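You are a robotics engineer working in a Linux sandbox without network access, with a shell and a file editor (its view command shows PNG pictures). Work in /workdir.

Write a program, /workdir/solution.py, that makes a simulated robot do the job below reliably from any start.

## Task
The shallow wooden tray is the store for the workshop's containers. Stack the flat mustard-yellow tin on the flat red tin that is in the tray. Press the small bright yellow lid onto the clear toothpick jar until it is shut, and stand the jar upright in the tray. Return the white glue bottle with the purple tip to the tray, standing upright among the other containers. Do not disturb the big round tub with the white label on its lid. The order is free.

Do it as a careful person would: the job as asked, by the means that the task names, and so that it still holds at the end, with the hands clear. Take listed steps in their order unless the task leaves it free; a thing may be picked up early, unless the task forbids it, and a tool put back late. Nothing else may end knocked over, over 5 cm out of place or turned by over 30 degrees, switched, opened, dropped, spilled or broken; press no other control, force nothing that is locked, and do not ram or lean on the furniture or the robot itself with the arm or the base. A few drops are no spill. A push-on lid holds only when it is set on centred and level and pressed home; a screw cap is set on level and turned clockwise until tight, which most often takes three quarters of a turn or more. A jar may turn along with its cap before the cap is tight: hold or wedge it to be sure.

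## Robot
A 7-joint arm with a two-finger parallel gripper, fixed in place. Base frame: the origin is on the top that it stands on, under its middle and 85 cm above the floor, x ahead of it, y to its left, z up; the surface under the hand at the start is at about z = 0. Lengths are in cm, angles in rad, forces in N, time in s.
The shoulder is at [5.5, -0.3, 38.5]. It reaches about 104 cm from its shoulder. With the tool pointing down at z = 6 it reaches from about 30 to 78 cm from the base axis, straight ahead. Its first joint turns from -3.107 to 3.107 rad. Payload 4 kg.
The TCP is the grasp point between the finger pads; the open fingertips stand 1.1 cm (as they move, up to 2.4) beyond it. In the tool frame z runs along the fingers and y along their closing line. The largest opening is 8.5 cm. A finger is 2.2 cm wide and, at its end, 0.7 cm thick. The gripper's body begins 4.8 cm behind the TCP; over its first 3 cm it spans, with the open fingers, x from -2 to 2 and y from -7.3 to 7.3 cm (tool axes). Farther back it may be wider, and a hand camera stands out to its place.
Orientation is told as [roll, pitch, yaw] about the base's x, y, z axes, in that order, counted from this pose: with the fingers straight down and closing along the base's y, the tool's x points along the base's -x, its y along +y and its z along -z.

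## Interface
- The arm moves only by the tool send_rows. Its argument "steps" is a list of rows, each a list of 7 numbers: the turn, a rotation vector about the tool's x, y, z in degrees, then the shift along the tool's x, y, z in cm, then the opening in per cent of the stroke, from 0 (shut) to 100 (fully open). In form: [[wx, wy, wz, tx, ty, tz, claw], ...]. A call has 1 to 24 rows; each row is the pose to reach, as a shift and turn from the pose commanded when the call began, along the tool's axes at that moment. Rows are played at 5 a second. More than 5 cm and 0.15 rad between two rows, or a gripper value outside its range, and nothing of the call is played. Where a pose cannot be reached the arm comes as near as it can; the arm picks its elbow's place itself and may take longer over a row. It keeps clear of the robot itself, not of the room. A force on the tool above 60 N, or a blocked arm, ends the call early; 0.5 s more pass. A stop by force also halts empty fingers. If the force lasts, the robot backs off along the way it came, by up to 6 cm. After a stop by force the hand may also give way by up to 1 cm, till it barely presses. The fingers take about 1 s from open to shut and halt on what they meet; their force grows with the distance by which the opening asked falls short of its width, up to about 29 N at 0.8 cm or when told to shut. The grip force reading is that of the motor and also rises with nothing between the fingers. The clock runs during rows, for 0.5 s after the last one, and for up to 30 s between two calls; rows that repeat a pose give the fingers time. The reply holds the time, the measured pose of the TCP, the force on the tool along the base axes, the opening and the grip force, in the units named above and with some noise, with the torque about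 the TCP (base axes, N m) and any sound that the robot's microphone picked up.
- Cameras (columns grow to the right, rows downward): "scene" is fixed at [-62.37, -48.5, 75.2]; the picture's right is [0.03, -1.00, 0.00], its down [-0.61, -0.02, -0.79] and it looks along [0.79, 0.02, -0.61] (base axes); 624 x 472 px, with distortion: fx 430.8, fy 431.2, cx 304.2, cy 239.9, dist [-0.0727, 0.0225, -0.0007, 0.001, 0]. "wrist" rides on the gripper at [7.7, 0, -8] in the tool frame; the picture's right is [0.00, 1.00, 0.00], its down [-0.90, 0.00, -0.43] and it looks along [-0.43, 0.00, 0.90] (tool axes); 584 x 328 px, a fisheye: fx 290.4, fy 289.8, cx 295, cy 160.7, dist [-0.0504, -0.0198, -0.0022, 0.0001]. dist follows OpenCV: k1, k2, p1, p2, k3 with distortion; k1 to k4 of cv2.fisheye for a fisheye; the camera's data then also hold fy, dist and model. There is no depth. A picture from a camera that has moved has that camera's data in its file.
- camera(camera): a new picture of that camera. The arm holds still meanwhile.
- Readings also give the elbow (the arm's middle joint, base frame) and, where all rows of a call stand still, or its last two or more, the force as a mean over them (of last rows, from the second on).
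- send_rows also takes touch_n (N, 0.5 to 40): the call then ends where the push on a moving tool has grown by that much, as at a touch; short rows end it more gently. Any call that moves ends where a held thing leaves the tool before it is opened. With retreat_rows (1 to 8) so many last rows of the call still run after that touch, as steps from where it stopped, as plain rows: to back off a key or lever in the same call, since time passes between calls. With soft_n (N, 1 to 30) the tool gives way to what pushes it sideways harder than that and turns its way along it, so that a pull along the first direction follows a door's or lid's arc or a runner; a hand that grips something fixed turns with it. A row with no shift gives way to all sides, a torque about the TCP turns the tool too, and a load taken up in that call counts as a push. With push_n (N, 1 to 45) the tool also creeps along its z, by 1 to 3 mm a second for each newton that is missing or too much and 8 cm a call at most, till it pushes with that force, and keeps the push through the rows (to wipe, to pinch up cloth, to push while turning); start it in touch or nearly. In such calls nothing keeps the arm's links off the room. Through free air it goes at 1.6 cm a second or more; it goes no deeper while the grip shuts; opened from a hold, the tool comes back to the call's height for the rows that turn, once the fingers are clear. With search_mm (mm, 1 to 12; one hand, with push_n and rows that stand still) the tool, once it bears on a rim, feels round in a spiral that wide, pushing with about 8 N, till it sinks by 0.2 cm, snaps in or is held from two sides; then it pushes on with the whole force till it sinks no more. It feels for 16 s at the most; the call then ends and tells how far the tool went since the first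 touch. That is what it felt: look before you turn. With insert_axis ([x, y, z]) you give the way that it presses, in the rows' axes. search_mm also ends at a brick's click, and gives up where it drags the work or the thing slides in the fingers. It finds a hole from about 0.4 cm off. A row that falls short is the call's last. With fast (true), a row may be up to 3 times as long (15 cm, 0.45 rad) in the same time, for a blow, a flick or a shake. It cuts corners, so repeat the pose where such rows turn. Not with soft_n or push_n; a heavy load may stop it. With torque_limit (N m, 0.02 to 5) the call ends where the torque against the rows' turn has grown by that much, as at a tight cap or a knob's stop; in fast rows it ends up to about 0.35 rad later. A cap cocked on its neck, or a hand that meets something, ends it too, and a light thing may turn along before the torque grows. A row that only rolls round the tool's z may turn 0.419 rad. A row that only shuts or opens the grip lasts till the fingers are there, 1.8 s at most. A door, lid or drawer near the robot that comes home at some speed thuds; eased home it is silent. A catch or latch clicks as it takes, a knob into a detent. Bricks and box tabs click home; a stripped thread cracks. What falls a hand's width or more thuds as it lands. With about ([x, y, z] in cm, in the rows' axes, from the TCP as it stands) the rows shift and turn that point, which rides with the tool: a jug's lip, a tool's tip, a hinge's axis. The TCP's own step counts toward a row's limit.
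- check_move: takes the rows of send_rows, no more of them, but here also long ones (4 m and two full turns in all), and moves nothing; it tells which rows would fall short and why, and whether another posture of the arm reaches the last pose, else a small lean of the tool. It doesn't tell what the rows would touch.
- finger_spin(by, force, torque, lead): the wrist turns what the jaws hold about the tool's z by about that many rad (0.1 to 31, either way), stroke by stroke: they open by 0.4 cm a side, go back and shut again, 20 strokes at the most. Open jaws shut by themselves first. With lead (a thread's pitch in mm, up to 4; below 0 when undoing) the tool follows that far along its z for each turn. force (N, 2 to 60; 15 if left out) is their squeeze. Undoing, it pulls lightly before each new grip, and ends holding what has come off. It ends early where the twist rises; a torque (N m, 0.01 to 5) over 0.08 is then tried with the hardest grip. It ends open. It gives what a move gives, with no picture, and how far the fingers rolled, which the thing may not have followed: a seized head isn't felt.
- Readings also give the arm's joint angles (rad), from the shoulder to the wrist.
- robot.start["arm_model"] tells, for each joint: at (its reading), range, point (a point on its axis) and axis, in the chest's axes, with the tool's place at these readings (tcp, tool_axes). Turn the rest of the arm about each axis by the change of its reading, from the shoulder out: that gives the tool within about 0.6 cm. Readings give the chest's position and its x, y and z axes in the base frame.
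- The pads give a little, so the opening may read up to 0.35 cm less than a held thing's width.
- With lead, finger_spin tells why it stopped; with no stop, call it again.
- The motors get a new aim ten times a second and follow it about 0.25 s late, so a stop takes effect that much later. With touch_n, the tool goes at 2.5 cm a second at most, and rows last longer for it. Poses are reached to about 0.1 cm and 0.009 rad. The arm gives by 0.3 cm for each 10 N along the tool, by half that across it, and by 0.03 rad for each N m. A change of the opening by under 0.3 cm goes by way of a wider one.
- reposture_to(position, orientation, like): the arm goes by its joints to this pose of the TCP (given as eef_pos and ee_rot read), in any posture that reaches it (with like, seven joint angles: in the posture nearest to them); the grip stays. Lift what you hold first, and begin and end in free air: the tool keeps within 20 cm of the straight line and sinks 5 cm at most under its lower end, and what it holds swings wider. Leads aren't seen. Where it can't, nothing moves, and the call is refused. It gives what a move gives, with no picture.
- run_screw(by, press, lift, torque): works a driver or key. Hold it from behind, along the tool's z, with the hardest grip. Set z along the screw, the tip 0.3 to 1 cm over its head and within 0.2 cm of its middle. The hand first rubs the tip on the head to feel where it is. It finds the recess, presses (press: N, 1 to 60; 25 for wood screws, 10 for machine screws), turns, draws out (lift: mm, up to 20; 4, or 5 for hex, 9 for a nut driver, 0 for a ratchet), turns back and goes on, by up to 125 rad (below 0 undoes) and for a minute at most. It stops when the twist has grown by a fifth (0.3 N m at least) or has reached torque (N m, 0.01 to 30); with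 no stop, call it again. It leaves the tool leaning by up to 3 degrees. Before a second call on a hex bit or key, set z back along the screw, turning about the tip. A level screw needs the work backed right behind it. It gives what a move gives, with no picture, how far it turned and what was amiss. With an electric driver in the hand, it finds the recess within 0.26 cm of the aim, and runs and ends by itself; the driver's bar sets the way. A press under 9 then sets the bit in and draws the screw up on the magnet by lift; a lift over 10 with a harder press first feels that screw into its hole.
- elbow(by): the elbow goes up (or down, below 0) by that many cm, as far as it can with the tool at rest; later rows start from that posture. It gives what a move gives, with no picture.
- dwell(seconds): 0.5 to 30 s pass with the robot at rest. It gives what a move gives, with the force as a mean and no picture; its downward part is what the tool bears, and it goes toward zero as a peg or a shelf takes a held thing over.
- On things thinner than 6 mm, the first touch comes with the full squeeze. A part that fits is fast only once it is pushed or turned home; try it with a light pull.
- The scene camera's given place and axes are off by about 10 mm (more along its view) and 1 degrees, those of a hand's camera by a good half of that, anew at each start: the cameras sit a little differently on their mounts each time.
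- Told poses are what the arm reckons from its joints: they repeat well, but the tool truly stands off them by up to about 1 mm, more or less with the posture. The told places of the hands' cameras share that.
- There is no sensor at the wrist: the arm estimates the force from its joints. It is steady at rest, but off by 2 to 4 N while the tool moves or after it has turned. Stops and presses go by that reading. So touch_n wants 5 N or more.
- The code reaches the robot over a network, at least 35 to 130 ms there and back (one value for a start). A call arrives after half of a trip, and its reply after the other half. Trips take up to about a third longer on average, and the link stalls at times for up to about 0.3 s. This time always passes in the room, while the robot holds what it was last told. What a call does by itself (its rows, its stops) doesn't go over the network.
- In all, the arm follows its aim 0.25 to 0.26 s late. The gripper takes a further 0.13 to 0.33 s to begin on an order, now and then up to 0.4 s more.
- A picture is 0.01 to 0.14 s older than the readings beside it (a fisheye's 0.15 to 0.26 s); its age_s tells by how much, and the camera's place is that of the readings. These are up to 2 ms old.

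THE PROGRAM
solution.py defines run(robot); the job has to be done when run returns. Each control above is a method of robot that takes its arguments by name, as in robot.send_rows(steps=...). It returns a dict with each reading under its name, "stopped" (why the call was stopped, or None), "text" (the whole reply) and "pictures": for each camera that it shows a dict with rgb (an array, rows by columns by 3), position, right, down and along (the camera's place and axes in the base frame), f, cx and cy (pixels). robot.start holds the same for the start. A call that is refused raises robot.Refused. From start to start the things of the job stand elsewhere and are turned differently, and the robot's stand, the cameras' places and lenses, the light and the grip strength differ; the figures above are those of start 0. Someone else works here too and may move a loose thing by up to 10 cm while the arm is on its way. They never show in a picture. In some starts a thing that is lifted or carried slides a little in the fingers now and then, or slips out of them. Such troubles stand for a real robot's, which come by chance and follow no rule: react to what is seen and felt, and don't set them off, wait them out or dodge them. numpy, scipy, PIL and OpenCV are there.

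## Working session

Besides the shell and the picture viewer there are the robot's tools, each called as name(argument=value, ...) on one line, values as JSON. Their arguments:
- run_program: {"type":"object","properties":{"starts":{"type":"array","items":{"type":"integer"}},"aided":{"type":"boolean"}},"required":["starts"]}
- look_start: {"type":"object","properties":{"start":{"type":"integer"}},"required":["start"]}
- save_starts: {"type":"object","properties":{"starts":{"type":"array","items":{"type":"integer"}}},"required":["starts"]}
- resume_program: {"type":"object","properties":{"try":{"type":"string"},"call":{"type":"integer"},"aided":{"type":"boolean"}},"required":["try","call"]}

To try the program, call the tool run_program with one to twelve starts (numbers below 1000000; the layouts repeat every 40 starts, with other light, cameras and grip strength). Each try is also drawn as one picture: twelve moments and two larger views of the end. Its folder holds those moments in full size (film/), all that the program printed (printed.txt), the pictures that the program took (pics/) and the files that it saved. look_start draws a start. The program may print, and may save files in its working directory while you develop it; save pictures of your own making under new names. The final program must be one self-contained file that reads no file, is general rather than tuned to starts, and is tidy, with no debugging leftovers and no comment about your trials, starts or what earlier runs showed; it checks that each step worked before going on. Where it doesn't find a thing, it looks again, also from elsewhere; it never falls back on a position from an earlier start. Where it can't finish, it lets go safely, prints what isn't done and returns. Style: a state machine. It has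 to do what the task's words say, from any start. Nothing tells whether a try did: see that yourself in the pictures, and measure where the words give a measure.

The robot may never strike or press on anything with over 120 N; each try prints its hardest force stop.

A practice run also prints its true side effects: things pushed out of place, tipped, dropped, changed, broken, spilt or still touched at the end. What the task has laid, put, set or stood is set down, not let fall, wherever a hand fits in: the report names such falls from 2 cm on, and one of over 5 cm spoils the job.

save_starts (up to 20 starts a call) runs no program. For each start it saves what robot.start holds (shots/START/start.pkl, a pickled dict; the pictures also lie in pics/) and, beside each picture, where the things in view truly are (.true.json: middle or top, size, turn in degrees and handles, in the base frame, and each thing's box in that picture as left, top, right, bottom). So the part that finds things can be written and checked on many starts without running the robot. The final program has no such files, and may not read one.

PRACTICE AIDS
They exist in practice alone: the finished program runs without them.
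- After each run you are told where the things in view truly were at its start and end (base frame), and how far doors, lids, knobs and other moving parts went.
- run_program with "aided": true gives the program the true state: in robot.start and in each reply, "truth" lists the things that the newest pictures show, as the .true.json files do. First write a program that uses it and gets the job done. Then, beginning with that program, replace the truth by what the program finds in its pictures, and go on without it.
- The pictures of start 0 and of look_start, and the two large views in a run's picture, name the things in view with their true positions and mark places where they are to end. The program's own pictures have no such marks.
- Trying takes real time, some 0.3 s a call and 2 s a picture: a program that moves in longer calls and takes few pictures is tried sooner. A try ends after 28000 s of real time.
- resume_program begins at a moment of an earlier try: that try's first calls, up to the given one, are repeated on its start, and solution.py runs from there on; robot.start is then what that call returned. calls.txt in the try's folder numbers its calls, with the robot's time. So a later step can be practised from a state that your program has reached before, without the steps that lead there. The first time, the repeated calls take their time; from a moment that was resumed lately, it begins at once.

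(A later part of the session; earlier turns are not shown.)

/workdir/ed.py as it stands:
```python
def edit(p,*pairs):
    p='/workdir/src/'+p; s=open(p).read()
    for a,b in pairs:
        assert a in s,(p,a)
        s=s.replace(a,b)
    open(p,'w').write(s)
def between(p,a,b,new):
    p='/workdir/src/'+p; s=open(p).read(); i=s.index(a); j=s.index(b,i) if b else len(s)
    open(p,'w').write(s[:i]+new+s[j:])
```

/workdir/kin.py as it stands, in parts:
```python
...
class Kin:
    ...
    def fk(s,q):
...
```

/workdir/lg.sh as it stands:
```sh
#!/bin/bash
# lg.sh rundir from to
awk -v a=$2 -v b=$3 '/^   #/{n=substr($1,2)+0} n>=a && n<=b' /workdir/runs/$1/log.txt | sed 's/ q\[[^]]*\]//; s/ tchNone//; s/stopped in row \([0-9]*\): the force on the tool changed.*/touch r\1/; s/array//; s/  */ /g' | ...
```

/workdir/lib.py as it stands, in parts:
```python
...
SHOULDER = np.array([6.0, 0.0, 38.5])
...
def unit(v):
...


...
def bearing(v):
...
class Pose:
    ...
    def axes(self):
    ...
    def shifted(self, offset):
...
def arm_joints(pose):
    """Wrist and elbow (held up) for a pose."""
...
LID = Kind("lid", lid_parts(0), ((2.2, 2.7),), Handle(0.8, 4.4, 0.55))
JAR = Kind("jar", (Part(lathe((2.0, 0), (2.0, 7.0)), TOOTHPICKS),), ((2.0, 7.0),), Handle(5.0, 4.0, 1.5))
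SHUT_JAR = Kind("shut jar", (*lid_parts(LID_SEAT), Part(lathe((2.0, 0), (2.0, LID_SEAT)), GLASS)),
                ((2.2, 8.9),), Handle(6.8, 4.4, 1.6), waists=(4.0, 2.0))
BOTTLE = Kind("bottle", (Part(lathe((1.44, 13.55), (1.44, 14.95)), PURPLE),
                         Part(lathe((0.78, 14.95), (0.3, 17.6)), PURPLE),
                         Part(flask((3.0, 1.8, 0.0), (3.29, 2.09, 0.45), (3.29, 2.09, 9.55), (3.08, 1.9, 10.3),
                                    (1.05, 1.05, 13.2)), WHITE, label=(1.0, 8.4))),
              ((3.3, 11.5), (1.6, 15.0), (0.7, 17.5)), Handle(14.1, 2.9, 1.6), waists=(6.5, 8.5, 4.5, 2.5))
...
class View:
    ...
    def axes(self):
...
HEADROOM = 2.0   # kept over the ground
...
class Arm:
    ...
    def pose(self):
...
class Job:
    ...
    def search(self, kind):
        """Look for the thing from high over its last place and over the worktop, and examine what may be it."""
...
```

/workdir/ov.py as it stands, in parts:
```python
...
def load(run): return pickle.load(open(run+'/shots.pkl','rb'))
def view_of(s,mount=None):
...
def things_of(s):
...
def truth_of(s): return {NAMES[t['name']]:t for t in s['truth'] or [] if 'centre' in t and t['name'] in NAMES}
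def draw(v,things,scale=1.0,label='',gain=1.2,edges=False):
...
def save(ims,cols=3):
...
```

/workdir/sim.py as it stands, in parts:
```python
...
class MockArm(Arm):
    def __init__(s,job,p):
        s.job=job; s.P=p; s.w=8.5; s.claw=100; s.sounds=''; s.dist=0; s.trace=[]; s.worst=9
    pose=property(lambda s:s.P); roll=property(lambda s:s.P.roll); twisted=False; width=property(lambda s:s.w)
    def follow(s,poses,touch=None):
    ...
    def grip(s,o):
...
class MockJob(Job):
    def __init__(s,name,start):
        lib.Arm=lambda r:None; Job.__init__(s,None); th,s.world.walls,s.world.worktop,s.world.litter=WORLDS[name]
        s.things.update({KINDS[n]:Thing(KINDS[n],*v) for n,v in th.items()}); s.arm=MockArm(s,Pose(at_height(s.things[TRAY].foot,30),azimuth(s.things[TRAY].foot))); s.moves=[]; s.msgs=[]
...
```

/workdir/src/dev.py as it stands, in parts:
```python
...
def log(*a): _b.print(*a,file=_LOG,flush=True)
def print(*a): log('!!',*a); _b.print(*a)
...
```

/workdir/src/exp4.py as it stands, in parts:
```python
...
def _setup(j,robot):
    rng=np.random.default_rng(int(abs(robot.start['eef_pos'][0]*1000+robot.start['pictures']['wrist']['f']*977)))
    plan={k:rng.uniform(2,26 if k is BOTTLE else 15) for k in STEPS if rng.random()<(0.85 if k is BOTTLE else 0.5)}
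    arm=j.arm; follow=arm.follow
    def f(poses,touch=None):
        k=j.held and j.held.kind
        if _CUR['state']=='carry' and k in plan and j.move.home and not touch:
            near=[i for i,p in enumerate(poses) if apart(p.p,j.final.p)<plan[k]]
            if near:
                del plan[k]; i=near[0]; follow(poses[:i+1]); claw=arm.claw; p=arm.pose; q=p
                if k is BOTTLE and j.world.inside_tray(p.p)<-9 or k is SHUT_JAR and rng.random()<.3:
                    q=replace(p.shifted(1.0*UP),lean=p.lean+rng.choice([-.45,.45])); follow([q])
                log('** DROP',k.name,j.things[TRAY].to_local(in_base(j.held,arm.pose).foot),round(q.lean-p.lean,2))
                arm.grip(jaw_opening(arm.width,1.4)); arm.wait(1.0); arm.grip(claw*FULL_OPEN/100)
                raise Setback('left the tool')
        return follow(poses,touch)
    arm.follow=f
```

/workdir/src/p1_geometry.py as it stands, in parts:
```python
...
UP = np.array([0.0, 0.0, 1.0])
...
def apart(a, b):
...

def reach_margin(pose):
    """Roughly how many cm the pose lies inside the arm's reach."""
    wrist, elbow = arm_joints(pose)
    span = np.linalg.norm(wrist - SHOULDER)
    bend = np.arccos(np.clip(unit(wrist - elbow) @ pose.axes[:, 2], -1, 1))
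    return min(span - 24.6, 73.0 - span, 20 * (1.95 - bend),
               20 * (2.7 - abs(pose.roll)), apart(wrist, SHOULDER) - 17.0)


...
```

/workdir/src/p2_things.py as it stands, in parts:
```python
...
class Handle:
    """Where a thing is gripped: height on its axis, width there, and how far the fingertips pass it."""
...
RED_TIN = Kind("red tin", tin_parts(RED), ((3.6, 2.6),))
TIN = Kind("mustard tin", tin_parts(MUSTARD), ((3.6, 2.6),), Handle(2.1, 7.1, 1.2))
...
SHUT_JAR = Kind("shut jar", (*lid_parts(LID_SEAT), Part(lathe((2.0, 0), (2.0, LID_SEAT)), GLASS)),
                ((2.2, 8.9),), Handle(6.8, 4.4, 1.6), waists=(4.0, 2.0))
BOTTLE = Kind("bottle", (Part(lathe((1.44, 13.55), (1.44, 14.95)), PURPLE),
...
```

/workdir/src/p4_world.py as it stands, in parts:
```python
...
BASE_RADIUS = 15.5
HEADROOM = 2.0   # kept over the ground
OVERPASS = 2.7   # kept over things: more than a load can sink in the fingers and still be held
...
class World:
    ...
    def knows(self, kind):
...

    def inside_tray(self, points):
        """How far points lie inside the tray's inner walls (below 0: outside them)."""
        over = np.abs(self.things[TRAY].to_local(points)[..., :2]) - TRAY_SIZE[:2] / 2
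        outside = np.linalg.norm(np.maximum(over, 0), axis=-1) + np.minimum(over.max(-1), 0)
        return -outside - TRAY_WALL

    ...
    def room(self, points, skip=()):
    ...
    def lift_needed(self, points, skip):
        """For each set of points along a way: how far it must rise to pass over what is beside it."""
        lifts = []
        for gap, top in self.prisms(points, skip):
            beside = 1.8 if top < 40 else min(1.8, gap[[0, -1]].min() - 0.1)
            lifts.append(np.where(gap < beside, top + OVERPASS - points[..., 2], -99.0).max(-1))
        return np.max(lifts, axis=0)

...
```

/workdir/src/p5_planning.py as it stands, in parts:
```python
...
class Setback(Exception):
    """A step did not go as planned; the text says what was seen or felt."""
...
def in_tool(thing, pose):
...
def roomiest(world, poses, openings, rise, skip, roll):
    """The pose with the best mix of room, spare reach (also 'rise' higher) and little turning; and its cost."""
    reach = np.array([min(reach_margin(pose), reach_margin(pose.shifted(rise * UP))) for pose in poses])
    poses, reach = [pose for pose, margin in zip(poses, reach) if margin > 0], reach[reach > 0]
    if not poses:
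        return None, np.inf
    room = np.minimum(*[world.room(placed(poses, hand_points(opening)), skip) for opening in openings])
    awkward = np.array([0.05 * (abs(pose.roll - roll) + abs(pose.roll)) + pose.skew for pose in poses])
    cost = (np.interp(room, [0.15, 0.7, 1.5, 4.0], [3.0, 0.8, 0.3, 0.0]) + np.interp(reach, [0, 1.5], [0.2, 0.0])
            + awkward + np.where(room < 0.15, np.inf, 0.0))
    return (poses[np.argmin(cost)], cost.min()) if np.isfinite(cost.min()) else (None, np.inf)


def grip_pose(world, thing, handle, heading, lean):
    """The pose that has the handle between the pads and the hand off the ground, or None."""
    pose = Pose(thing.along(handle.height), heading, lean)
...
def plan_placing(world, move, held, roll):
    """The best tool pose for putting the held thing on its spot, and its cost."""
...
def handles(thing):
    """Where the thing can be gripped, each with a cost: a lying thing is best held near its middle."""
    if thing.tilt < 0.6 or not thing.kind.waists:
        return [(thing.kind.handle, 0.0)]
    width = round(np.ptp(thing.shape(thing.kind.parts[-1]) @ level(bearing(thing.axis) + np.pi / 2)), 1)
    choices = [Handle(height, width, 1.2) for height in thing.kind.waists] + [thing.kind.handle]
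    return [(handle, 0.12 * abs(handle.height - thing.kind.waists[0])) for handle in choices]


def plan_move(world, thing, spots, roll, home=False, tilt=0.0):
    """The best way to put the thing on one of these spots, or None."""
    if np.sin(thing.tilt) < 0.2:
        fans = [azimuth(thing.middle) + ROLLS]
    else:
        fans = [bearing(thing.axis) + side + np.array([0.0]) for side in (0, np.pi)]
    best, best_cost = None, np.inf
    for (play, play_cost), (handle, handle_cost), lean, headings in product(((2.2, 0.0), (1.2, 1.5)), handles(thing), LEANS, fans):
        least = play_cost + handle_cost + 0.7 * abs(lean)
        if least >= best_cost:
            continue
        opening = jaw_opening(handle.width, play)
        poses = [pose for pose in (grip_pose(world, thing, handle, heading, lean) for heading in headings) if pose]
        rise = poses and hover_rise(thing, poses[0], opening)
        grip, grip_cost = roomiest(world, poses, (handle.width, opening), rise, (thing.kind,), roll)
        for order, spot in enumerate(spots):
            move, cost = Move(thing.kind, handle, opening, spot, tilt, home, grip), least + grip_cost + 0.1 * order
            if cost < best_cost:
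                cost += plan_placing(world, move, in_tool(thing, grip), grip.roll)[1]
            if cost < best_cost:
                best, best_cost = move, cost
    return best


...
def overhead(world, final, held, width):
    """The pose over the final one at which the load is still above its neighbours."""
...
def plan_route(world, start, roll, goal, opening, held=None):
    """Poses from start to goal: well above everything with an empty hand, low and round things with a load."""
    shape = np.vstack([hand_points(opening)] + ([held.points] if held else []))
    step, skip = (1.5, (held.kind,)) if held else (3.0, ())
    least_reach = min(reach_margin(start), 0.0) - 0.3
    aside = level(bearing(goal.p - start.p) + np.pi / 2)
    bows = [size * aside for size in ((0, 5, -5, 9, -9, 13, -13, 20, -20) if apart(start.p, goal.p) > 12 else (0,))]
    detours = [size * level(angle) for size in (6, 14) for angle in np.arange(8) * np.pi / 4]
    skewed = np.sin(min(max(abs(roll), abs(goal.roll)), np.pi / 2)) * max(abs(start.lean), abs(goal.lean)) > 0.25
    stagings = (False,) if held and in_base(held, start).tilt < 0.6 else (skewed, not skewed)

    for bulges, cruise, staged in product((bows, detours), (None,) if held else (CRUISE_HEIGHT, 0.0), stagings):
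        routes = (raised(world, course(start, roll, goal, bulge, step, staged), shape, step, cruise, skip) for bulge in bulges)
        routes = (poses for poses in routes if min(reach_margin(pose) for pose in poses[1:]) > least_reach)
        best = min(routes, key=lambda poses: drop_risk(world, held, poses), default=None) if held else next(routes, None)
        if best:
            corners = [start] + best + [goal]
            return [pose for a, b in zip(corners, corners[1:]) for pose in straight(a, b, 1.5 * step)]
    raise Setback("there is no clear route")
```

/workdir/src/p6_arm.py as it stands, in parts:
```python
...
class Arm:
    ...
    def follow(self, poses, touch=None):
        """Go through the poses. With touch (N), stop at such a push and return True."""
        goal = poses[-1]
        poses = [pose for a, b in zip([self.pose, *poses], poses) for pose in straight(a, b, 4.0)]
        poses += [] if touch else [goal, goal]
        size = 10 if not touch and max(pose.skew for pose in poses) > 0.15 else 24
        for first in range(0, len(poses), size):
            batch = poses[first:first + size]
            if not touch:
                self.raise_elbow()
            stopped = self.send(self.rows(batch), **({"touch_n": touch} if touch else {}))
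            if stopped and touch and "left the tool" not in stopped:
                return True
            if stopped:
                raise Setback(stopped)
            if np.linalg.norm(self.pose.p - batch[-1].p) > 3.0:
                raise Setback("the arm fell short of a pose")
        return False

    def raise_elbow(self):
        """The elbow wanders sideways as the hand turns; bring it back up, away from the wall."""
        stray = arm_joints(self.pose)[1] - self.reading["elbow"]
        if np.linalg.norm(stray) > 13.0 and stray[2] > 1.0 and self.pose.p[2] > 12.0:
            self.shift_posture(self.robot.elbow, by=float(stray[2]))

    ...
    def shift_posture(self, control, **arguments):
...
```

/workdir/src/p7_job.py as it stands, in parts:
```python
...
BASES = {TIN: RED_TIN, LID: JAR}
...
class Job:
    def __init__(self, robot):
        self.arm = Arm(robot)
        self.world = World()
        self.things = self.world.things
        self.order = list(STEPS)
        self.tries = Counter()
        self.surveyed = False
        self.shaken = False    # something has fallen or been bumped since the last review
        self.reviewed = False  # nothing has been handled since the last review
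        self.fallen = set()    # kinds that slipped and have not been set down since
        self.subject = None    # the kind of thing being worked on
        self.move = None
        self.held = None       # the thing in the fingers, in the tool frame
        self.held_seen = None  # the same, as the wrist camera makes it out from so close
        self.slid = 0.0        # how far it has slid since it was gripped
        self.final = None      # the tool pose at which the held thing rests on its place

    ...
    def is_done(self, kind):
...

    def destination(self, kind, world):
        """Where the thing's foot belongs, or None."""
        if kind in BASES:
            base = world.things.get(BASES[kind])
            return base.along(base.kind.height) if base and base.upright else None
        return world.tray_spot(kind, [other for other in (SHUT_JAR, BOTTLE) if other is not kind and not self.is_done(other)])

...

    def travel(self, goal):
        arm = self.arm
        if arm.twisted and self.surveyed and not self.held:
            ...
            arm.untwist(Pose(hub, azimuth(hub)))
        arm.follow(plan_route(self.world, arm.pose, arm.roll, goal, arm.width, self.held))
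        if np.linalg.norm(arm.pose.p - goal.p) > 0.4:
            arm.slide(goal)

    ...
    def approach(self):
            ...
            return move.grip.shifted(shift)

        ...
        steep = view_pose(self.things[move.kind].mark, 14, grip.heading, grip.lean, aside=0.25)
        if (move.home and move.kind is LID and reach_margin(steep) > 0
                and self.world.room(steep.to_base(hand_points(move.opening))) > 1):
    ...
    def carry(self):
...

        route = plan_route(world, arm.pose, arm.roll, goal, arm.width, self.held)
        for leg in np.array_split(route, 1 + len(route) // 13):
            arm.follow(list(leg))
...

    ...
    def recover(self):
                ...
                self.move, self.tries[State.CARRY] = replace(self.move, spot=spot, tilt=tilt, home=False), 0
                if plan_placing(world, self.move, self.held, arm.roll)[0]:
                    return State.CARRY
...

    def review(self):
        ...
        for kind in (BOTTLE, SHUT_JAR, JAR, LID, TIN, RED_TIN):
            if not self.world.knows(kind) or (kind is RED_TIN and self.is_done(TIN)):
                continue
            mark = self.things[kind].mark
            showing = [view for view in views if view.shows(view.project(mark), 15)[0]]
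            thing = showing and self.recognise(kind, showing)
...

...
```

```bash
cd /workdir && cat kin.py; python - <<'E'
import pickle,numpy as np
s=pickle.load(open('shots/0/start.pkl','rb')) if __import__('os').path.exists('shots/0/start.pkl') else None
print(s['arm_model'])
E
```

```text
import numpy as np
from scipy.spatial.transform import Rotation as Rot
DOWN=np.diag([-1.,1.,-1.])
def rotvec(v):
    a=np.linalg.norm(v)
    if a<1e-12: return np.eye(3)
    k=np.asarray(v)/a; K=np.array([[0,-k[2],k[1]],[k[2],0,-k[0]],[-k[1],k[0],0]])
    return np.eye(3)+np.sin(a)*K+(1-np.cos(a))*K@K
class Kin:
    def __init__(s,start):
        m=start['arm_model']; c=np.array(start['chest position']); A=np.array(start['chest axes']).T
        s.q0=np.array(m['at']); s.lim=np.array(m['range'])
        s.pt=np.array(m['point'])@A.T+c; s.ax=np.array(m['axis'])@A.T
        s.ax/=np.linalg.norm(s.ax,axis=1)[:,None]
        s.p0=A@np.array(m['tcp'])+c; s.R0=A@np.array(m['tool_axes']).T
    def fk(s,q):
        R=np.eye(3); t=np.zeros(3); P=[];X=[]
        for i in range(7):
            P.append(R@s.pt[i]+t); X.append(R@s.ax[i])
            Ri=rotvec(s.ax[i]*(q[i]-s.q0[i])); t=t+R@(s.pt[i]-Ri@s.pt[i]); R=R@Ri
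        return R@s.p0+t,R@s.R0,np.array(P),np.array(X)
    def ik(s,p,R,q,it=60):
        q=np.array(q,float)
        for _ in range(it):
            pp,RR,P,X=s.fk(q)
            e=np.r_[p-pp,30*Rot.from_matrix(R@RR.T).as_rotvec()]
            if np.linalg.norm(e)<0.01: break
            J=np.vstack([np.cross(X,pp-P).T,30*X.T])
            dq=J.T@np.linalg.solve(J@J.T+1.0*np.eye(6),e)
            dq*=min(1,0.3/np.abs(dq).max())
            q=np.clip(q+dq,s.lim[:,0],s.lim[:,1])
        return q,np.linalg.norm(e)
if __name__=='__main__':
    from mont import *
    k=Kin(load(0))
    for s in (1,2,3,4):
        d=load(s); p,R,P,X=k.fk(d['joint angles']); print(p,d['eef_pos'],d['joint angles'])
    p,R,P,X=k.fk(np.zeros(7)); print(p,R,P,X,sep='\n')
    for q4 in (0.035,0.3,0.5,2.4,2.53):
        p,R,P,X=k.fk([0,0,0,q4,0,0,0]); print(q4,np.linalg.norm(P[5]-P[1]))
    for r in (20,22,23,24,25,26,28,30,40,60,70,72,73,74):
        for z in (1.5,8,20):
            q,e=k.ik(np.array([6+r,0,z]),DOWN,[0,0.5,0,1.8,0,0.8,-1.0],200); print(r,z,np.round(q,2),round(e,2))
{'at': [-1.04179, 0.33912, 0.08587, 1.63852, -0.03089, 1.16326, -2.00783], 'range': [[-3.05433, 3.05433], [-2.19911, 2.19911], [-3.05433, 3.05433], [0.03491, 2.53073], [-3.05433, 3.05433], [-2.04204, 2.04204], [-3.05433, 3.05433]], 'point': [[6.0, 0.0, -12.83], [5.54, -0.27, 0.0], [8.52, -6.64, 19.84], [12.63, -12.4, 39.66], [21.28, -29.49, 31.42], [25.41, -38.31, 27.24], [25.44, -38.33, 10.5]], 'axis': [[0.0, 0.0, 1.0], [0.8633, 0.5047, 0.0], [-0.1679, 0.2872, -0.943], [0.9009, 0.433, -0.0285], [-0.3879, 0.833, 0.3946], [0.9065, 0.4221, -0.0001], [-0.0007, 0.0018, 1.0]], 'slides': [False, False, False, False, False, False, False], 'tcp': [25.45, -38.35, -3.71], 'tool_axes': [[-1.0, 0.0012, -0.0007], [0.0012, 1.0, -0.0018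], [0.0007, -0.0018, -1.0]]}
```

```bash
cd /workdir && cat > e1.py <<'E'
import glob,re
from ov import *
from kin import Kin
k=Kin(pickle.load(open('shots/0/start.pkl','rb')))
R=[]
for d in sorted(sum([glob.glob(f'runs/{r}_*') for r in sys.argv[1:]],[])):
    W=[s['world'] for s in load(d) if s.get('world') and s['world'][0]]
    n,off=W[0][0][0]
    for l in open(d+'/log.txt'):
        m=re.search(r' n\d+ tch.* q\[([^]]*)\]',l)
        if not m: continue
        q=np.array(m.group(1).split(),float); p,A,P,X=k.fk(q); pose=Pose(p,bearing(A[:,1])+np.pi/2,np.arctan2(A[2,0],-A[2,2]))
        w,e=arm_joints(pose); al=unit(w-SHOULDER); c=SHOULDER+((e-SHOULDER)@al)*al; z=pose.axes[:,2]
        pl=unit(z-(z@al)*al); pl*=np.sign(pl[2]); e2=c+np.linalg.norm(e-c)*pl
        R.append((off-P[3]@n,off-e@n,off-e2@n,off-w@n,pose.lean,pose.roll,'blocked' in l,q[4],q[5],int(d.split('start')[1]),int(l.split()[0][1:])))
R=np.array(R,float); b=R[:,6]>0
print(len(R),'blocked: true elbow gap',np.percentile(R[b,0],[0,50,100]),'model',np.percentile(np.minimum(R[b,1],R[b,2]),[0,50,90,100]))
ok=R[~b]; print('free: lowest true',np.sort(ok[:,0])[:8])
err=np.minimum(ok[:,1],ok[:,2])-ok[:,0]; print('model minus true',np.percentile(err,[50,90,99,100]))
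nom=ok[ok[:,9]<112]; print('nominal true',np.percentile(nom[:,0],[0,1,5]),'model',np.percentile(np.minimum(nom[:,1],nom[:,2]),[0,1,5]))
i=np.argsort(-err); print(ok[i[:6]]); sel=ok[(ok[:,0]<13)&(err>4)]; print(len(sel)); print(sel[:12])
E
python e1.py 018 019 020
```

```text
3271 blocked: true elbow gap [4.59 5.07 6.07] model [-8.49  1.24  5.49  5.99]
free: lowest true [4.66 4.76 4.76 4.87 4.87 4.95 4.95 5.04]
model minus true [ 0.18  5.41 10.82 14.49]
nominal true [10.76 12.51 14.64] model [13.93 14.42 17.73]
[[ 14.99  29.48  29.58  23.99  -0.    -1.13   0.    -0.66   1.17 112.   324.  ]
 [ 18.04  32.3   32.3   30.41  -0.    -0.72   0.    -0.77   1.39 114.   339.  ]
 [  7.21  20.43  20.73  12.16   0.11   0.1    0.    -0.99   0.72 114.   151.  ]
 [  7.21  20.43  20.73  12.16   0.11   0.1    0.    -0.99   0.72 114.   149.  ]
 [ 17.6   30.69  30.61  24.36   0.    -2.38   0.    -0.48   1.19 117.   388.  ]
 [ 11.54  26.16  24.45  20.6    0.15  -0.56   0.    -0.94   0.99 112.   276.  ]]
22
[[ 12.59  21.19  21.02  11.19   0.01  -2.09   0.    -0.65   0.84  55.   115.  ]
 [ 11.39  19.54  19.57   7.11  -0.    -2.17   0.    -0.63   0.95  55.   130.  ]
 [ 12.62  21.47  21.4   13.49   0.01  -0.73   0.    -0.63   0.94 107.    55.  ]
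 [ 10.76  19.31  19.17  12.45   0.01  -0.75   0.    -0.69   0.62 107.    57.  ]
 [ 12.41  19.81  19.81  11.71   0.09   0.     0.    -0.72   0.55 111.    88.  ]
 [ 11.54  26.16  24.45  20.6    0.15  -0.56   0.    -0.94   0.99 112.   276.  ]
 [ 12.55  17.39  17.36   9.28   0.    -1.84   0.    -0.43   0.62 114.   117.  ]
 [ 12.42  17.24  17.2    9.27   0.    -1.85   0.    -0.43   0.64 114.   119.  ]
 [ 12.67  17.73  17.64   9.16   0.    -1.84   0.    -0.42   0.67 114.   122.  ]
 [  7.21  20.43  20.73  12.16   0.11   0.1    0.    -0.99   0.72 114.   149.  ]
 [  7.21  20.43  20.73  12.16   0.11   0.1    0.    -0.99   0.72 114.   151.  ]
 [ 12.96  20.35  20.66  12.28   0.1    0.12   0.    -0.68   0.54 114.   270.  ]]
```

```bash
cd /workdir && n=$(grep -n "DROP bottle" runs/020_start115/log.txt | cut -d: -f1); tail -n +$n runs/020_start115/log.txt | grep -v "rec \|pic" | sed 's/ q\[[^]]*\]//; s/ tchNone//; s/F\[[^]]*\]//; s/  */ /g' | cut -c1-100 | awk '/^ #/{if(show)print; next} {print; show=($1=="GRASP"||$1=="CARRY"||$1=="SET_DOWN")}' | head -40; ls runs/020_start115; for s in 113 117; do grep -n "pic\|!!" runs/020_start$s/log.txt | grep -B22 -m1 "not found" | cut -d: -f2- | grep -o "pic.*\|!!.*" | cut -c1-50 | tr '\n' ';'; echo; done
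```

```text
** DROP bottle [ 7.2 -5.51 11.55] 0.0
!! carry: left the tool
RECOVER bottle
INSPECT bottle
 = bottle [ 14.4 -55.54 0.4 ] tilt0.00 err[ 0.2 -0.04]
CHOOSE bottle
REVIEW bottle
CHOOSE bottle
 move bottle h14.1 w2.9 o5.1 l0.0 r0.00 -> [ 13.77 -53.97 0.4 ] tilt0.0 homeTrue
APPROACH bottle
 = bottle [ 14.41 -55.52 0.4 ] tilt0.00 err[ 0.21 -0.02]
GRASP bottle
 #198 t328 n3 p[ 14.37 -55.53 15.33] l-0.00 r0.00 w2.92 f34 
 #201 t331 n6 p[ 14.37 -55.54 17.32] l-0.00 r0.00 w2.92 f34 
CARRY bottle
 #202 t333 n9 p[ 13.66 -53.99 26.48] l0.00 r0.00 w2.92 f33 
 =
SET_DOWN bottle
 #204 t339 n24 tch6.0 p[ 13.6 -53.97 15.76] l0.00 r0.00 w2.92 f34 
 #205 t340 n7 tch6.0 p[ 13.59 -54. 15.57] l0.00 r0.00 w2.92 f34 stopped in row 4: the force on the t
 #206 t342 n3 p[ 13.59 -54. 15.57] l0.00 r0.00 w5.17 f0 
 #207 t344 n7 p[ 13.57 -53.96 21.62] l0.00 r0.00 w5.17 f0 
INSPECT bottle
 = bottle [ 13.69 -54.05 0.4 ] tilt0.00 err[ 0.19 -0.05]
CHOOSE bottle
REVIEW bottle
CHOOSE bottle
LEAVE bottle
END [] 15 s cpu 364 s
calls.txt
film
film.png
log.txt
pics
printed.txt
shots.pkl
solution.py
pic72 [43.8, -29.7, 2.5] tilt 88;pic73 [48.4, -33.1, 10.8] tilt 89;pic74 [51.3, -42.2, 6.9] tilt 90;pic75 [48.0, -51.5, 4.0] tilt 91;!! The shut jar has slid by 0.1 cm in the fingers.;pic76 [47.9, -51.7, 4.0] tilt 91;pic77 [47.8, -51.6, 2.1] tilt 89;pic78 [47.8, -51.6, 2.1] tilt 89;pic79 [47.8, -51.6, 2.1] tilt 89;pic80 [47.8, -51.6, 2.1] tilt 89;pic81 [47.8, -51.6, 2.1] tilt 89;pic82 [47.9, -51.6, 2.1] tilt 89;!! carry: stopped in row 11: the held thing left t;pic83 [51.9, -47.0, 2.0] tilt 90;pic84 [51.9, -47.0, 2.0] tilt 90;pic85 [51.9, -47.0, 2.0] tilt 90;pic86 [51.9, -47.0, 2.0] tilt 90;pic87 [51.9, -47.0, 2.0] tilt 90;pic88 [51.9, -47.0, 2.0] tilt 90;pic89 [51.9, -47.0, 2.0] tilt 90;pic90 [51.9, -47.0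, 2.0] tilt 90;pic91 [51.9, -47.0, 2.0] tilt 90;!! inspect: the shut jar is not found;
!! carry: stopped in row 1: the arm was blocked (f;!! carry: stopped in row 1: the arm was blocked (f;!! carry: stopped in row 2: the arm was blocked (f;!! carry: stopped in row 2: the arm was blocked (f;!! carry: the arm was blocked (forearm on somethin;pic64 [57.9, -34.7, 1.9] tilt 90;pic65 [57.9, -34.7, 1.9] tilt 90;pic66 [58.6, -34.9, 2.9] tilt 107;pic67 [58.4, -34.0, 1.9] tilt 90;pic68 [58.4, -34.0, 1.9] tilt 90;pic69 [58.4, -34.0, 1.9] tilt 90;pic70 [58.4, -34.0, 1.9] tilt 90;pic71 [58.4, -34.0, 1.9] tilt 90;pic72 [58.4, -34.0, 1.9] tilt 90;pic73 [58.4, -34.0, 1.9] tilt 90;pic74 [58.4, -34.0, 1.9] tilt 90;pic75 [58.4, -34.0, 1.9] tilt 90;pic76 [58.4, -34.0, 1.9] tilt 90;pic77 [58.4, -34.0, 1.9] tilt 90;pic78 [58.4, -34.0, 1.9] tilt 90;pic79 [58.4, -34.0, 1.9] tilt 90;pic80 [58.4, -34.0, 1.9] tilt 90;!! inspect: the shut jar is not found;
```

```bash
cd /workdir && python - <<'E'
from ov import *
ims=[]
for r,idx in (('113',(82,83,84)),('117',(62,64,66))):
    S=load('runs/020_start'+r)
    for i in idx:
        ims.append(draw(view_of(S[i]),[t for t in things_of(S[i]).values() if t.kind is SHUT_JAR],1.0,f'{r} {i} {S[i]["state"]}'))
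        print(r,i,{k.name:t['centre'] for k,t in truth_of(S[i]).items() if k in (JAR,LID)})
save(ims,3)
E
./lg.sh 020_start113 185 230 | grep "move\|!!\|^[A-Z]\|=" | head -30
```

```text
113 82 {'jar': [47.9, -51.6, 2.1], 'lid': [50.6, -54.9, 2.2]}
113 83 {'jar': [51.9, -47.0, 2.0], 'lid': [56.6, -54.8, 1.4]}
113 84 {'jar': [51.9, -47.0, 2.0], 'lid': [56.6, -54.8, 1.4]}
117 62 {'jar': [59.3, -39.8, 2.1], 'lid': [62.8, -42.4, 2.2]}
117 64 {'jar': [57.9, -34.7, 1.9], 'lid': [62.1, -33.9, 10.1]}
117 66 {'jar': [58.6, -34.9, 2.9], 'lid': [61.9, -31.5, 5.5]}
 = red tin [ 42.15 -22.14 0.4 ] tilt0.00 err[0.05 0.16]
SET_DOWN mustard tin
INSPECT mustard tin
 = mustard tin [ 60.6 -42.25 0. ] tilt0.00 err[0.1 0.15]
CHOOSE mustard tin
 move shut jar h4.0 w4.0 o6.2 l0.1 r-1.62 -> [ 48.47 -52.22 0. ] tilt1.6 homeFalse
APPROACH shut jar
 = shut jar [ 46.21 -26.93 2.35] tilt1.51 err[0.03 0.13]
GRASP shut jar
CARRY shut jar
** moved tub [34.0, -33.2, 4.8] [33.6, -33.4, 4.8] 0
!! The shut jar has slid by 0.1 cm in the fingers.
 =
CARRY shut jar
 =
SET_DOWN shut jar
INSPECT shut jar
 = shut jar [ 45.78 -48.9 2.22] tilt1.56 err[ 0.2 -0.01]
CHOOSE shut jar
 move shut jar h6.8 w4.4 o6.6 l0.0 r0.00 -> [ 66.47 -24.22 0. ] tilt0.0 homeFalse
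APPROACH shut jar
 = shut jar [ 45.72 -48.91 2.22] tilt1.56 err[ 0.15 -0.01]
GRASP shut jar
```

View /workdir/v/sheet.png

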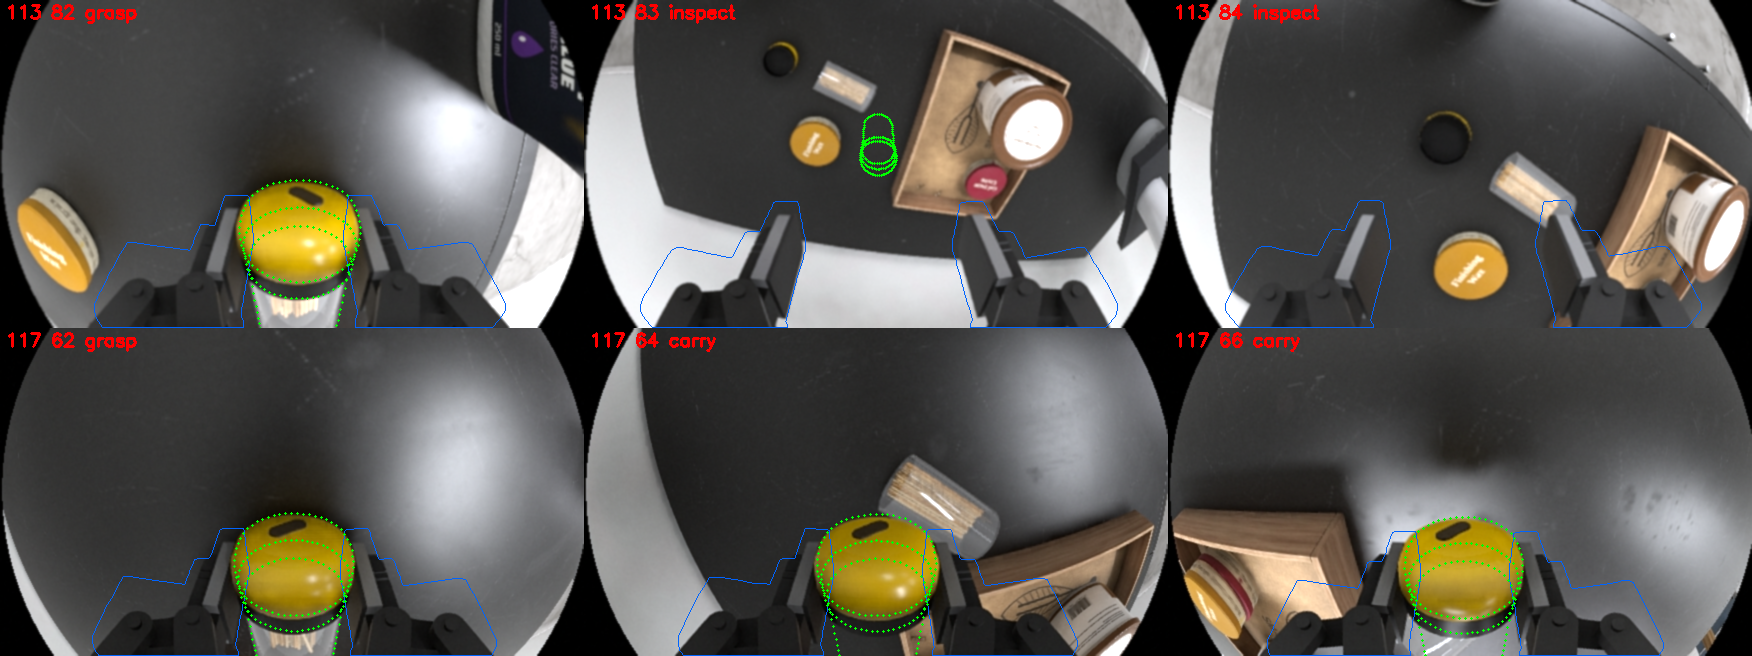

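```bash
cd /workdir && python - <<'E'
from ed import *
edit('p1_geometry.py',("""def reach_margin(pose):""","""def swung_elbow(pose):
    \"\"\"Where the elbow goes if it follows the hand's lean out of the arm's upright plane, as it tends to.\"\"\"
    wrist, elbow = arm_joints(pose)
    along, z = unit(wrist - SHOULDER), pose.axes[:, 2]
    centre, out = SHOULDER + (elbow - SHOULDER) @ along * along, unit(z - z @ along * along + 1e-6 * UP)
    return centre + np.copysign(np.linalg.norm(elbow - centre), out[2]) * out


def reach_margin(pose):"""))
edit('p2_things.py',("waists=(4.0, 2.0)","waists=(4.0, 5.0, 2.5)"))
edit('p4_world.py',("""    def inside_tray(self""","""    def wall_gap(self, point):
        return min((offset - point @ normal for normal, offset in self.walls), default=99.0)

    def margin(self, pose):
        \"\"\"How far the pose lies inside what the arm can reach with its elbow clear of the wall.\"\"\"
        return min(reach_margin(pose), *(self.wall_gap(elbow) - ELBOW_GAP for elbow in (arm_joints(pose)[1], swung_elbow(pose))))

    def inside_tray(self"""),
("HEADROOM = 2.0 ","ELBOW_GAP = 13.0\nHEADROOM = 2.0 "),
("""            beside = 1.8 if top < 40 else min(1.8, gap[[0, -1]].min() - 0.1)
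""","""            at_ends = gap[[0, -1]].min() - 0.1
            beside = 1.8 if top < 6 else min(1.8, max(at_ends, 1.0) if top < 40 else at_ends)
"""))
s=open('/workdir/src/p5_planning.py').read().replace('reach_margin(','world.margin('); open('/workdir/src/p5_planning.py','w').write(s)
edit('p5_planning.py',("""    choices = [Handle(height, width, 1.2) for height in thing.kind.waists] + [thing.kind.handle]
    return [(handle, 0.12 * abs(handle.height - thing.kind.waists[0])) for handle in choices]""",
"""    return [(Handle(height, width, 1.2), 0.12 * abs(height - thing.kind.waists[0])) for height in thing.kind.waists]"""))
edit('p6_arm.py',("""    def __init__(self, robot):
        self.robot = robot
""","""    def __init__(self, robot, world):
        self.robot, self.world = robot, world
"""),
("""        size = 10 if not touch and max(pose.skew for pose in poses) > 0.15 else 24
""","""        tight = any(pose.skew > 0.15 or self.world.wall_gap(swung_elbow(pose)) < ELBOW_GAP + 9 for pose in poses)
        size = 12 if tight and not touch else 24
"""),
("""        stray = arm_joints(self.pose)[1] - self.reading["elbow"]
        if np.linalg.norm(stray) > 13.0 and stray[2] > 1.0 and self.pose.p[2] > 12.0:
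            self.shift_posture(self.robot.elbow, by=float(stray[2]))""","""        top, elbow = arm_joints(self.pose)[1], np.array(self.reading["elbow"])
        near_wall = self.world.wall_gap(elbow) < min(ELBOW_GAP + 2, self.world.wall_gap(top) - 4)
        if (near_wall or apart(top, elbow) > 13.0) and top[2] > elbow[2] + 0.3:
            self.shift_posture(self.robot.elbow, by=float(top[2] - elbow[2] + 0.5))"""))
edit('p7_job.py',("""        self.arm = Arm(robot)
        self.world = World()
""","""        self.world = World()
        self.arm = Arm(robot, self.world)
"""),("and reach_margin(steep) > 0","and self.world.margin(steep) > 0"),
("""            if not self.world.knows(kind) or (kind is RED_TIN and self.is_done(TIN)):
                continue
            mark = self.things[kind].mark
""","""            if not self.world.knows(kind) or self.covered(kind):
                continue
            mark = self.things[kind].mark
"""),
("""    def destination(self, kind, world):""","""    def covered(self, kind):
        \"\"\"Whether the thing that goes on top of this one hides it, wholly or in part.\"\"\"
        return any(base is kind and top in self.things and apart(self.things[top].middle, self.things[kind].foot) < 1.8 * kind.radius
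                   for top, base in BASES.items())

    def destination(self, kind, world):"""))
E
sed -i 's/lib.Arm=lambda r:None/lib.Arm=lambda r,w:None/; s/s.job=job; s.P=p;/s.job=job; s.world=job.world; s.P=p;/' sim.py
python build.py src/dev.py src/exp4.py; (for a in "none in 26" "lid in 14" "lid out 14" "tin out 10"; do timeout 1500 python -u sim.py $a; done > /tmp/a.txt 2>&1 &);  (for a in "jar out 14" "bottle out 20" "jar in 14" "bottle in 24"; do timeout 1500 python -u sim.py $a; done > /tmp/b.txt 2>&1 &) ; sleep 330; cat /tmp/a.txt /tmp/b.txt | cut -c1-250
```

```text
['none', 'in'] 26 / 26 cpu [2.5 2.9] moves 4.0
2 5 FAIL [ 5. -3.] tilt3.1 az24 lid:h1,l-0.7,r-0.2>2(l0.9,r0.0) {'choose: no way is found to move the lid': 2}
8 48 FAIL [10. -2.] tilt1.6 az117 {'choose: no way is found to move the lid': 2}
['lid', 'in'] 12 / 14 cpu [2.9 6.4] moves 2.5
2 5 FAIL [ 8. 12.] tilt3.1 az-42 lid:h1,l0.0,r-0.3>3(l0.0,r-0.5) lid:h1,l0.7,r0.4>2(l-0.9,r-0.5) {'choose: no way is found to move the lid': 2}
4 41 OK [20.  1.] tilt3.1 az4 lid:h1,l-0.6,r-0.2>2(l1.0,r0.9) lid:h1,l0.0,r0.9>2(l0.0,r-0.2) lid:h1,l-0.4,r-0.2>0(l1.2,r1.2) lid:h1,l0.0,r0.2>H(l0.0,r0.0) {'choose: no way is found to move the lid': 1}
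7 47 FAIL [-3. 19.] tilt3.1 az-108 lid:h1,l-0.9,r-2.0>2(l0.7,r0.0) {'choose: no way is found to move the lid': 2}
['lid', 'out'] 12 / 14 cpu [ 2.9 12. ] moves 1.8
['tin', 'out'] 10 / 10 cpu [1.2 2. ] moves 1.3
0 13 FAIL [19.  6.] tilt1.6 az128 jar:h5,l0.0,r2.2>0(l0.0,r2.2) {'carry: there is no clear route': 40}
['jar', 'out'] 13 / 14 cpu [ 6.5 52.9] moves 2.1
7 47 OK [ 9. 19.] tilt1.6 az13 tle:h8,l-0.2,r0.2>0(l1.4,r1.8) tle:h14,l-0.2,r0.0>H(l-0.2,r0.0) {'carry: there is no clear route': 1}
14 55 FAIL [ 16. -17.] tilt1.6 az-68 tle:h8,l-0.1,r-1.2>0(l-0.1,r-1.2) {'carry: there is no clear route': 40}
16 57 FAIL [-15.  29.] tilt1.6 az90 {'choose: no way is found to move the bottle': 2}
17 58 FAIL [ 16. -31.] tilt1.6 az117 {'choose: no way is found to move the bottle': 2}
['bottle', 'out'] 17 / 20 cpu [ 3.4 16.3] moves 1.8
3 40 OK [ 6. -3.] tilt1.6 az93 jar:h4,l-0.3,r-1.5>2(l-0.3,r-0.5) jar:h5,l-0.3,r2.6>0(l1.3,r-0.2) jar:h7,l0.0,r-0.2>H(l0.0,r0.5) {'inspect: there is no clear route': 1}
7 47 FAIL [-1. -4.] tilt1.5 az113 {'choose: no way is found to move the shut jar': 2}
10 50 FAIL [ 9. -3.] tilt1.6 az174 {'choose: no way is found to move the shut jar': 2}
12 52 FAIL [ 2. -3.] tilt1.6 az-36 {'choose: no way is found to move the shut jar': 2}
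13 54 FAIL [ 1. -3.] tilt1.6 az-54 {'choose: no way is found to move the shut jar': 2}
['jar', 'in'] 10 / 14 cpu [5.6 8.7] moves 2.1
6 44 FAIL [10. -5.] tilt1.6 az78 {'choose: no way is found to move the bottle': 2}
10 50 FAIL [10. -2.] tilt1.6 az82 {'choose: no way is found to move the bottle': 2}
12 52 FAIL [11. -5.] tilt1.6 az71 {'choose: no way is found to move the bottle': 2}
13 54 FAIL [11. -4.] tilt1.5 az74 {'choose: no way is found to move the bottle': 2}
15 56 FAIL [10. -2.] tilt1.6 az91 {'choose: no way is found to move the bottle': 2}
20 67 FAIL [11. -4.] tilt1.5 az79 {'choose: no way is found to move the bottle': 2}
['bottle', 'in'] 2 / 8 cpu [5.9 7.6] moves 0.5
```

```bash
cd /workdir && python - <<'E'
from ed import *
edit('p5_planning.py',("""    raise Setback("there is no clear route")""","""    return None


def plan_carrying(world, move, held, start, roll):
    \"\"\"As plan_placing, but None unless there is a route from start as well.\"\"\"
    final, cost = plan_placing(world, move, held, roll)
    width = move.handle.width
    if final and plan_route(world, start, roll, overhead(world, final, held, width), width, held):
        return final, cost
    return None, np.inf"""),
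("""                cost += plan_placing(world, move, in_tool(thing, grip), grip.roll)[1]""","""                cost += plan_carrying(world, move, in_tool(thing, grip), grip.shifted(HEADROOM * UP), grip.roll, best_cost - cost)[1]"""),
("def plan_carrying(world, move, held, start, roll):","def plan_carrying(world, move, held, start, roll, most_cost=np.inf):"),
("    if final and plan_route(","    if cost < most_cost and plan_route("),
("low and round things with a load.\"\"\"","low and round things with a load; or None.\"\"\""))
edit('p7_job.py',("""        arm.follow(plan_route(self.world, arm.pose, arm.roll, goal, arm.width, self.held))
""","""        arm.follow(self.route_to(goal))
"""),
("""    def travel(self, goal):""","""    def route_to(self, goal):
        route = plan_route(self.world, self.arm.pose, self.arm.roll, goal, self.arm.width, self.held)
        if route is None:
            raise Setback("there is no clear route")
        return route

    def travel(self, goal):"""),
("route = plan_route(world, arm.pose, arm.roll, goal, arm.width, self.held)\n        for leg","route = self.route_to(goal)\n        for leg"),
("if plan_placing(world, self.move, self.held, arm.roll)[0]:","if plan_carrying(world, self.move, self.held, arm.pose, arm.roll)[0]:"))
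E
python build.py src/dev.py src/exp4.py;  (timeout 500 python -u sim.py lid out 1 2 7 4 5 > /tmp/a.txt &); timeout 250 python -u sim.py jar out 1 0; timeout 250 python sim.py bottle out 1 7 14 16 17; cat /tmp/a.txt
```

```text
0 13 OK [19.  6.] tilt1.6 az128 jar:h5,l0.0,r-0.9>2(l0.0,r0.0) jar:h4,l0.7,r0.0>0(l-0.9,r-1.7) jar:h7,l0.0,r0.0>H(l0.0,r0.7) {}
['jar', 'out'] 1 / 1 cpu [9. 9.] moves 3.0
7 47 OK [ 9. 19.] tilt1.6 az13 tle:h6,l-0.1,r0.3>0(l1.5,r1.2) tle:h14,l0.0,r0.0>H(l0.0,r0.0) {}
14 55 OK [ 16. -17.] tilt1.6 az-68 tle:h6,l-0.1,r-1.2>0(l1.5,r1.1) tle:h14,l0.0,r0.0>H(l0.0,r0.0) {}
16 57 FAIL [-15.  29.] tilt1.6 az90 {'choose: no way is found to move the bottle': 2}
17 58 FAIL [ 16. -31.] tilt1.6 az117 {'choose: no way is found to move the bottle': 2}
['bottle', 'out'] 2 / 4 cpu [4.8 9.1] moves 1.0
2 5 FAIL [ 8. 12.] tilt3.1 az-42 lid:h1,l0.0,r-0.3>3(l0.0,r-0.5) lid:h1,l0.7,r0.4>2(l-0.9,r-0.5) {'choose: no way is found to move the lid': 2}
```

```bash
cd /workdir && pkill -f sim.py; python - <<'E'
from ed import *
between('p4_world.py',"    def margin(self","    def inside_tray(self","""    def margin(self, pose):
        \"\"\"How far the pose lies inside what the arm can reach with its elbow and forearm clear.\"\"\"
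        wrist, elbow = arm_joints(pose)
        elbows = [elbow, swung_elbow(pose)]
        margins = [reach_margin(pose)] + [self.wall_gap(elbow) - ELBOW_GAP for elbow in elbows]
        if wrist[2] < 25:
            margins.append(self.room(np.linspace(wrist, elbows, 7)[1:4].reshape(-1, 3)) - FOREARM_RADIUS)
        return min(margins)

""")
edit('p4_world.py',("ELBOW_GAP = 13.0\n","ELBOW_GAP, FOREARM_RADIUS = 13.0, 6.0\n"))
edit('exp4.py',("(0.85 if k is BOTTLE else 0.5)","{BOTTLE:.9,SHUT_JAR:.2}.get(k,.6)"),(" or k is SHUT_JAR and rng.random()<.3",""))
E
python build.py src/dev.py src/exp4.py; timeout 200 python sim.py none in 26
```

```text
['none', 'in'] 26 / 26 cpu [3.  3.3] moves 4.0
```

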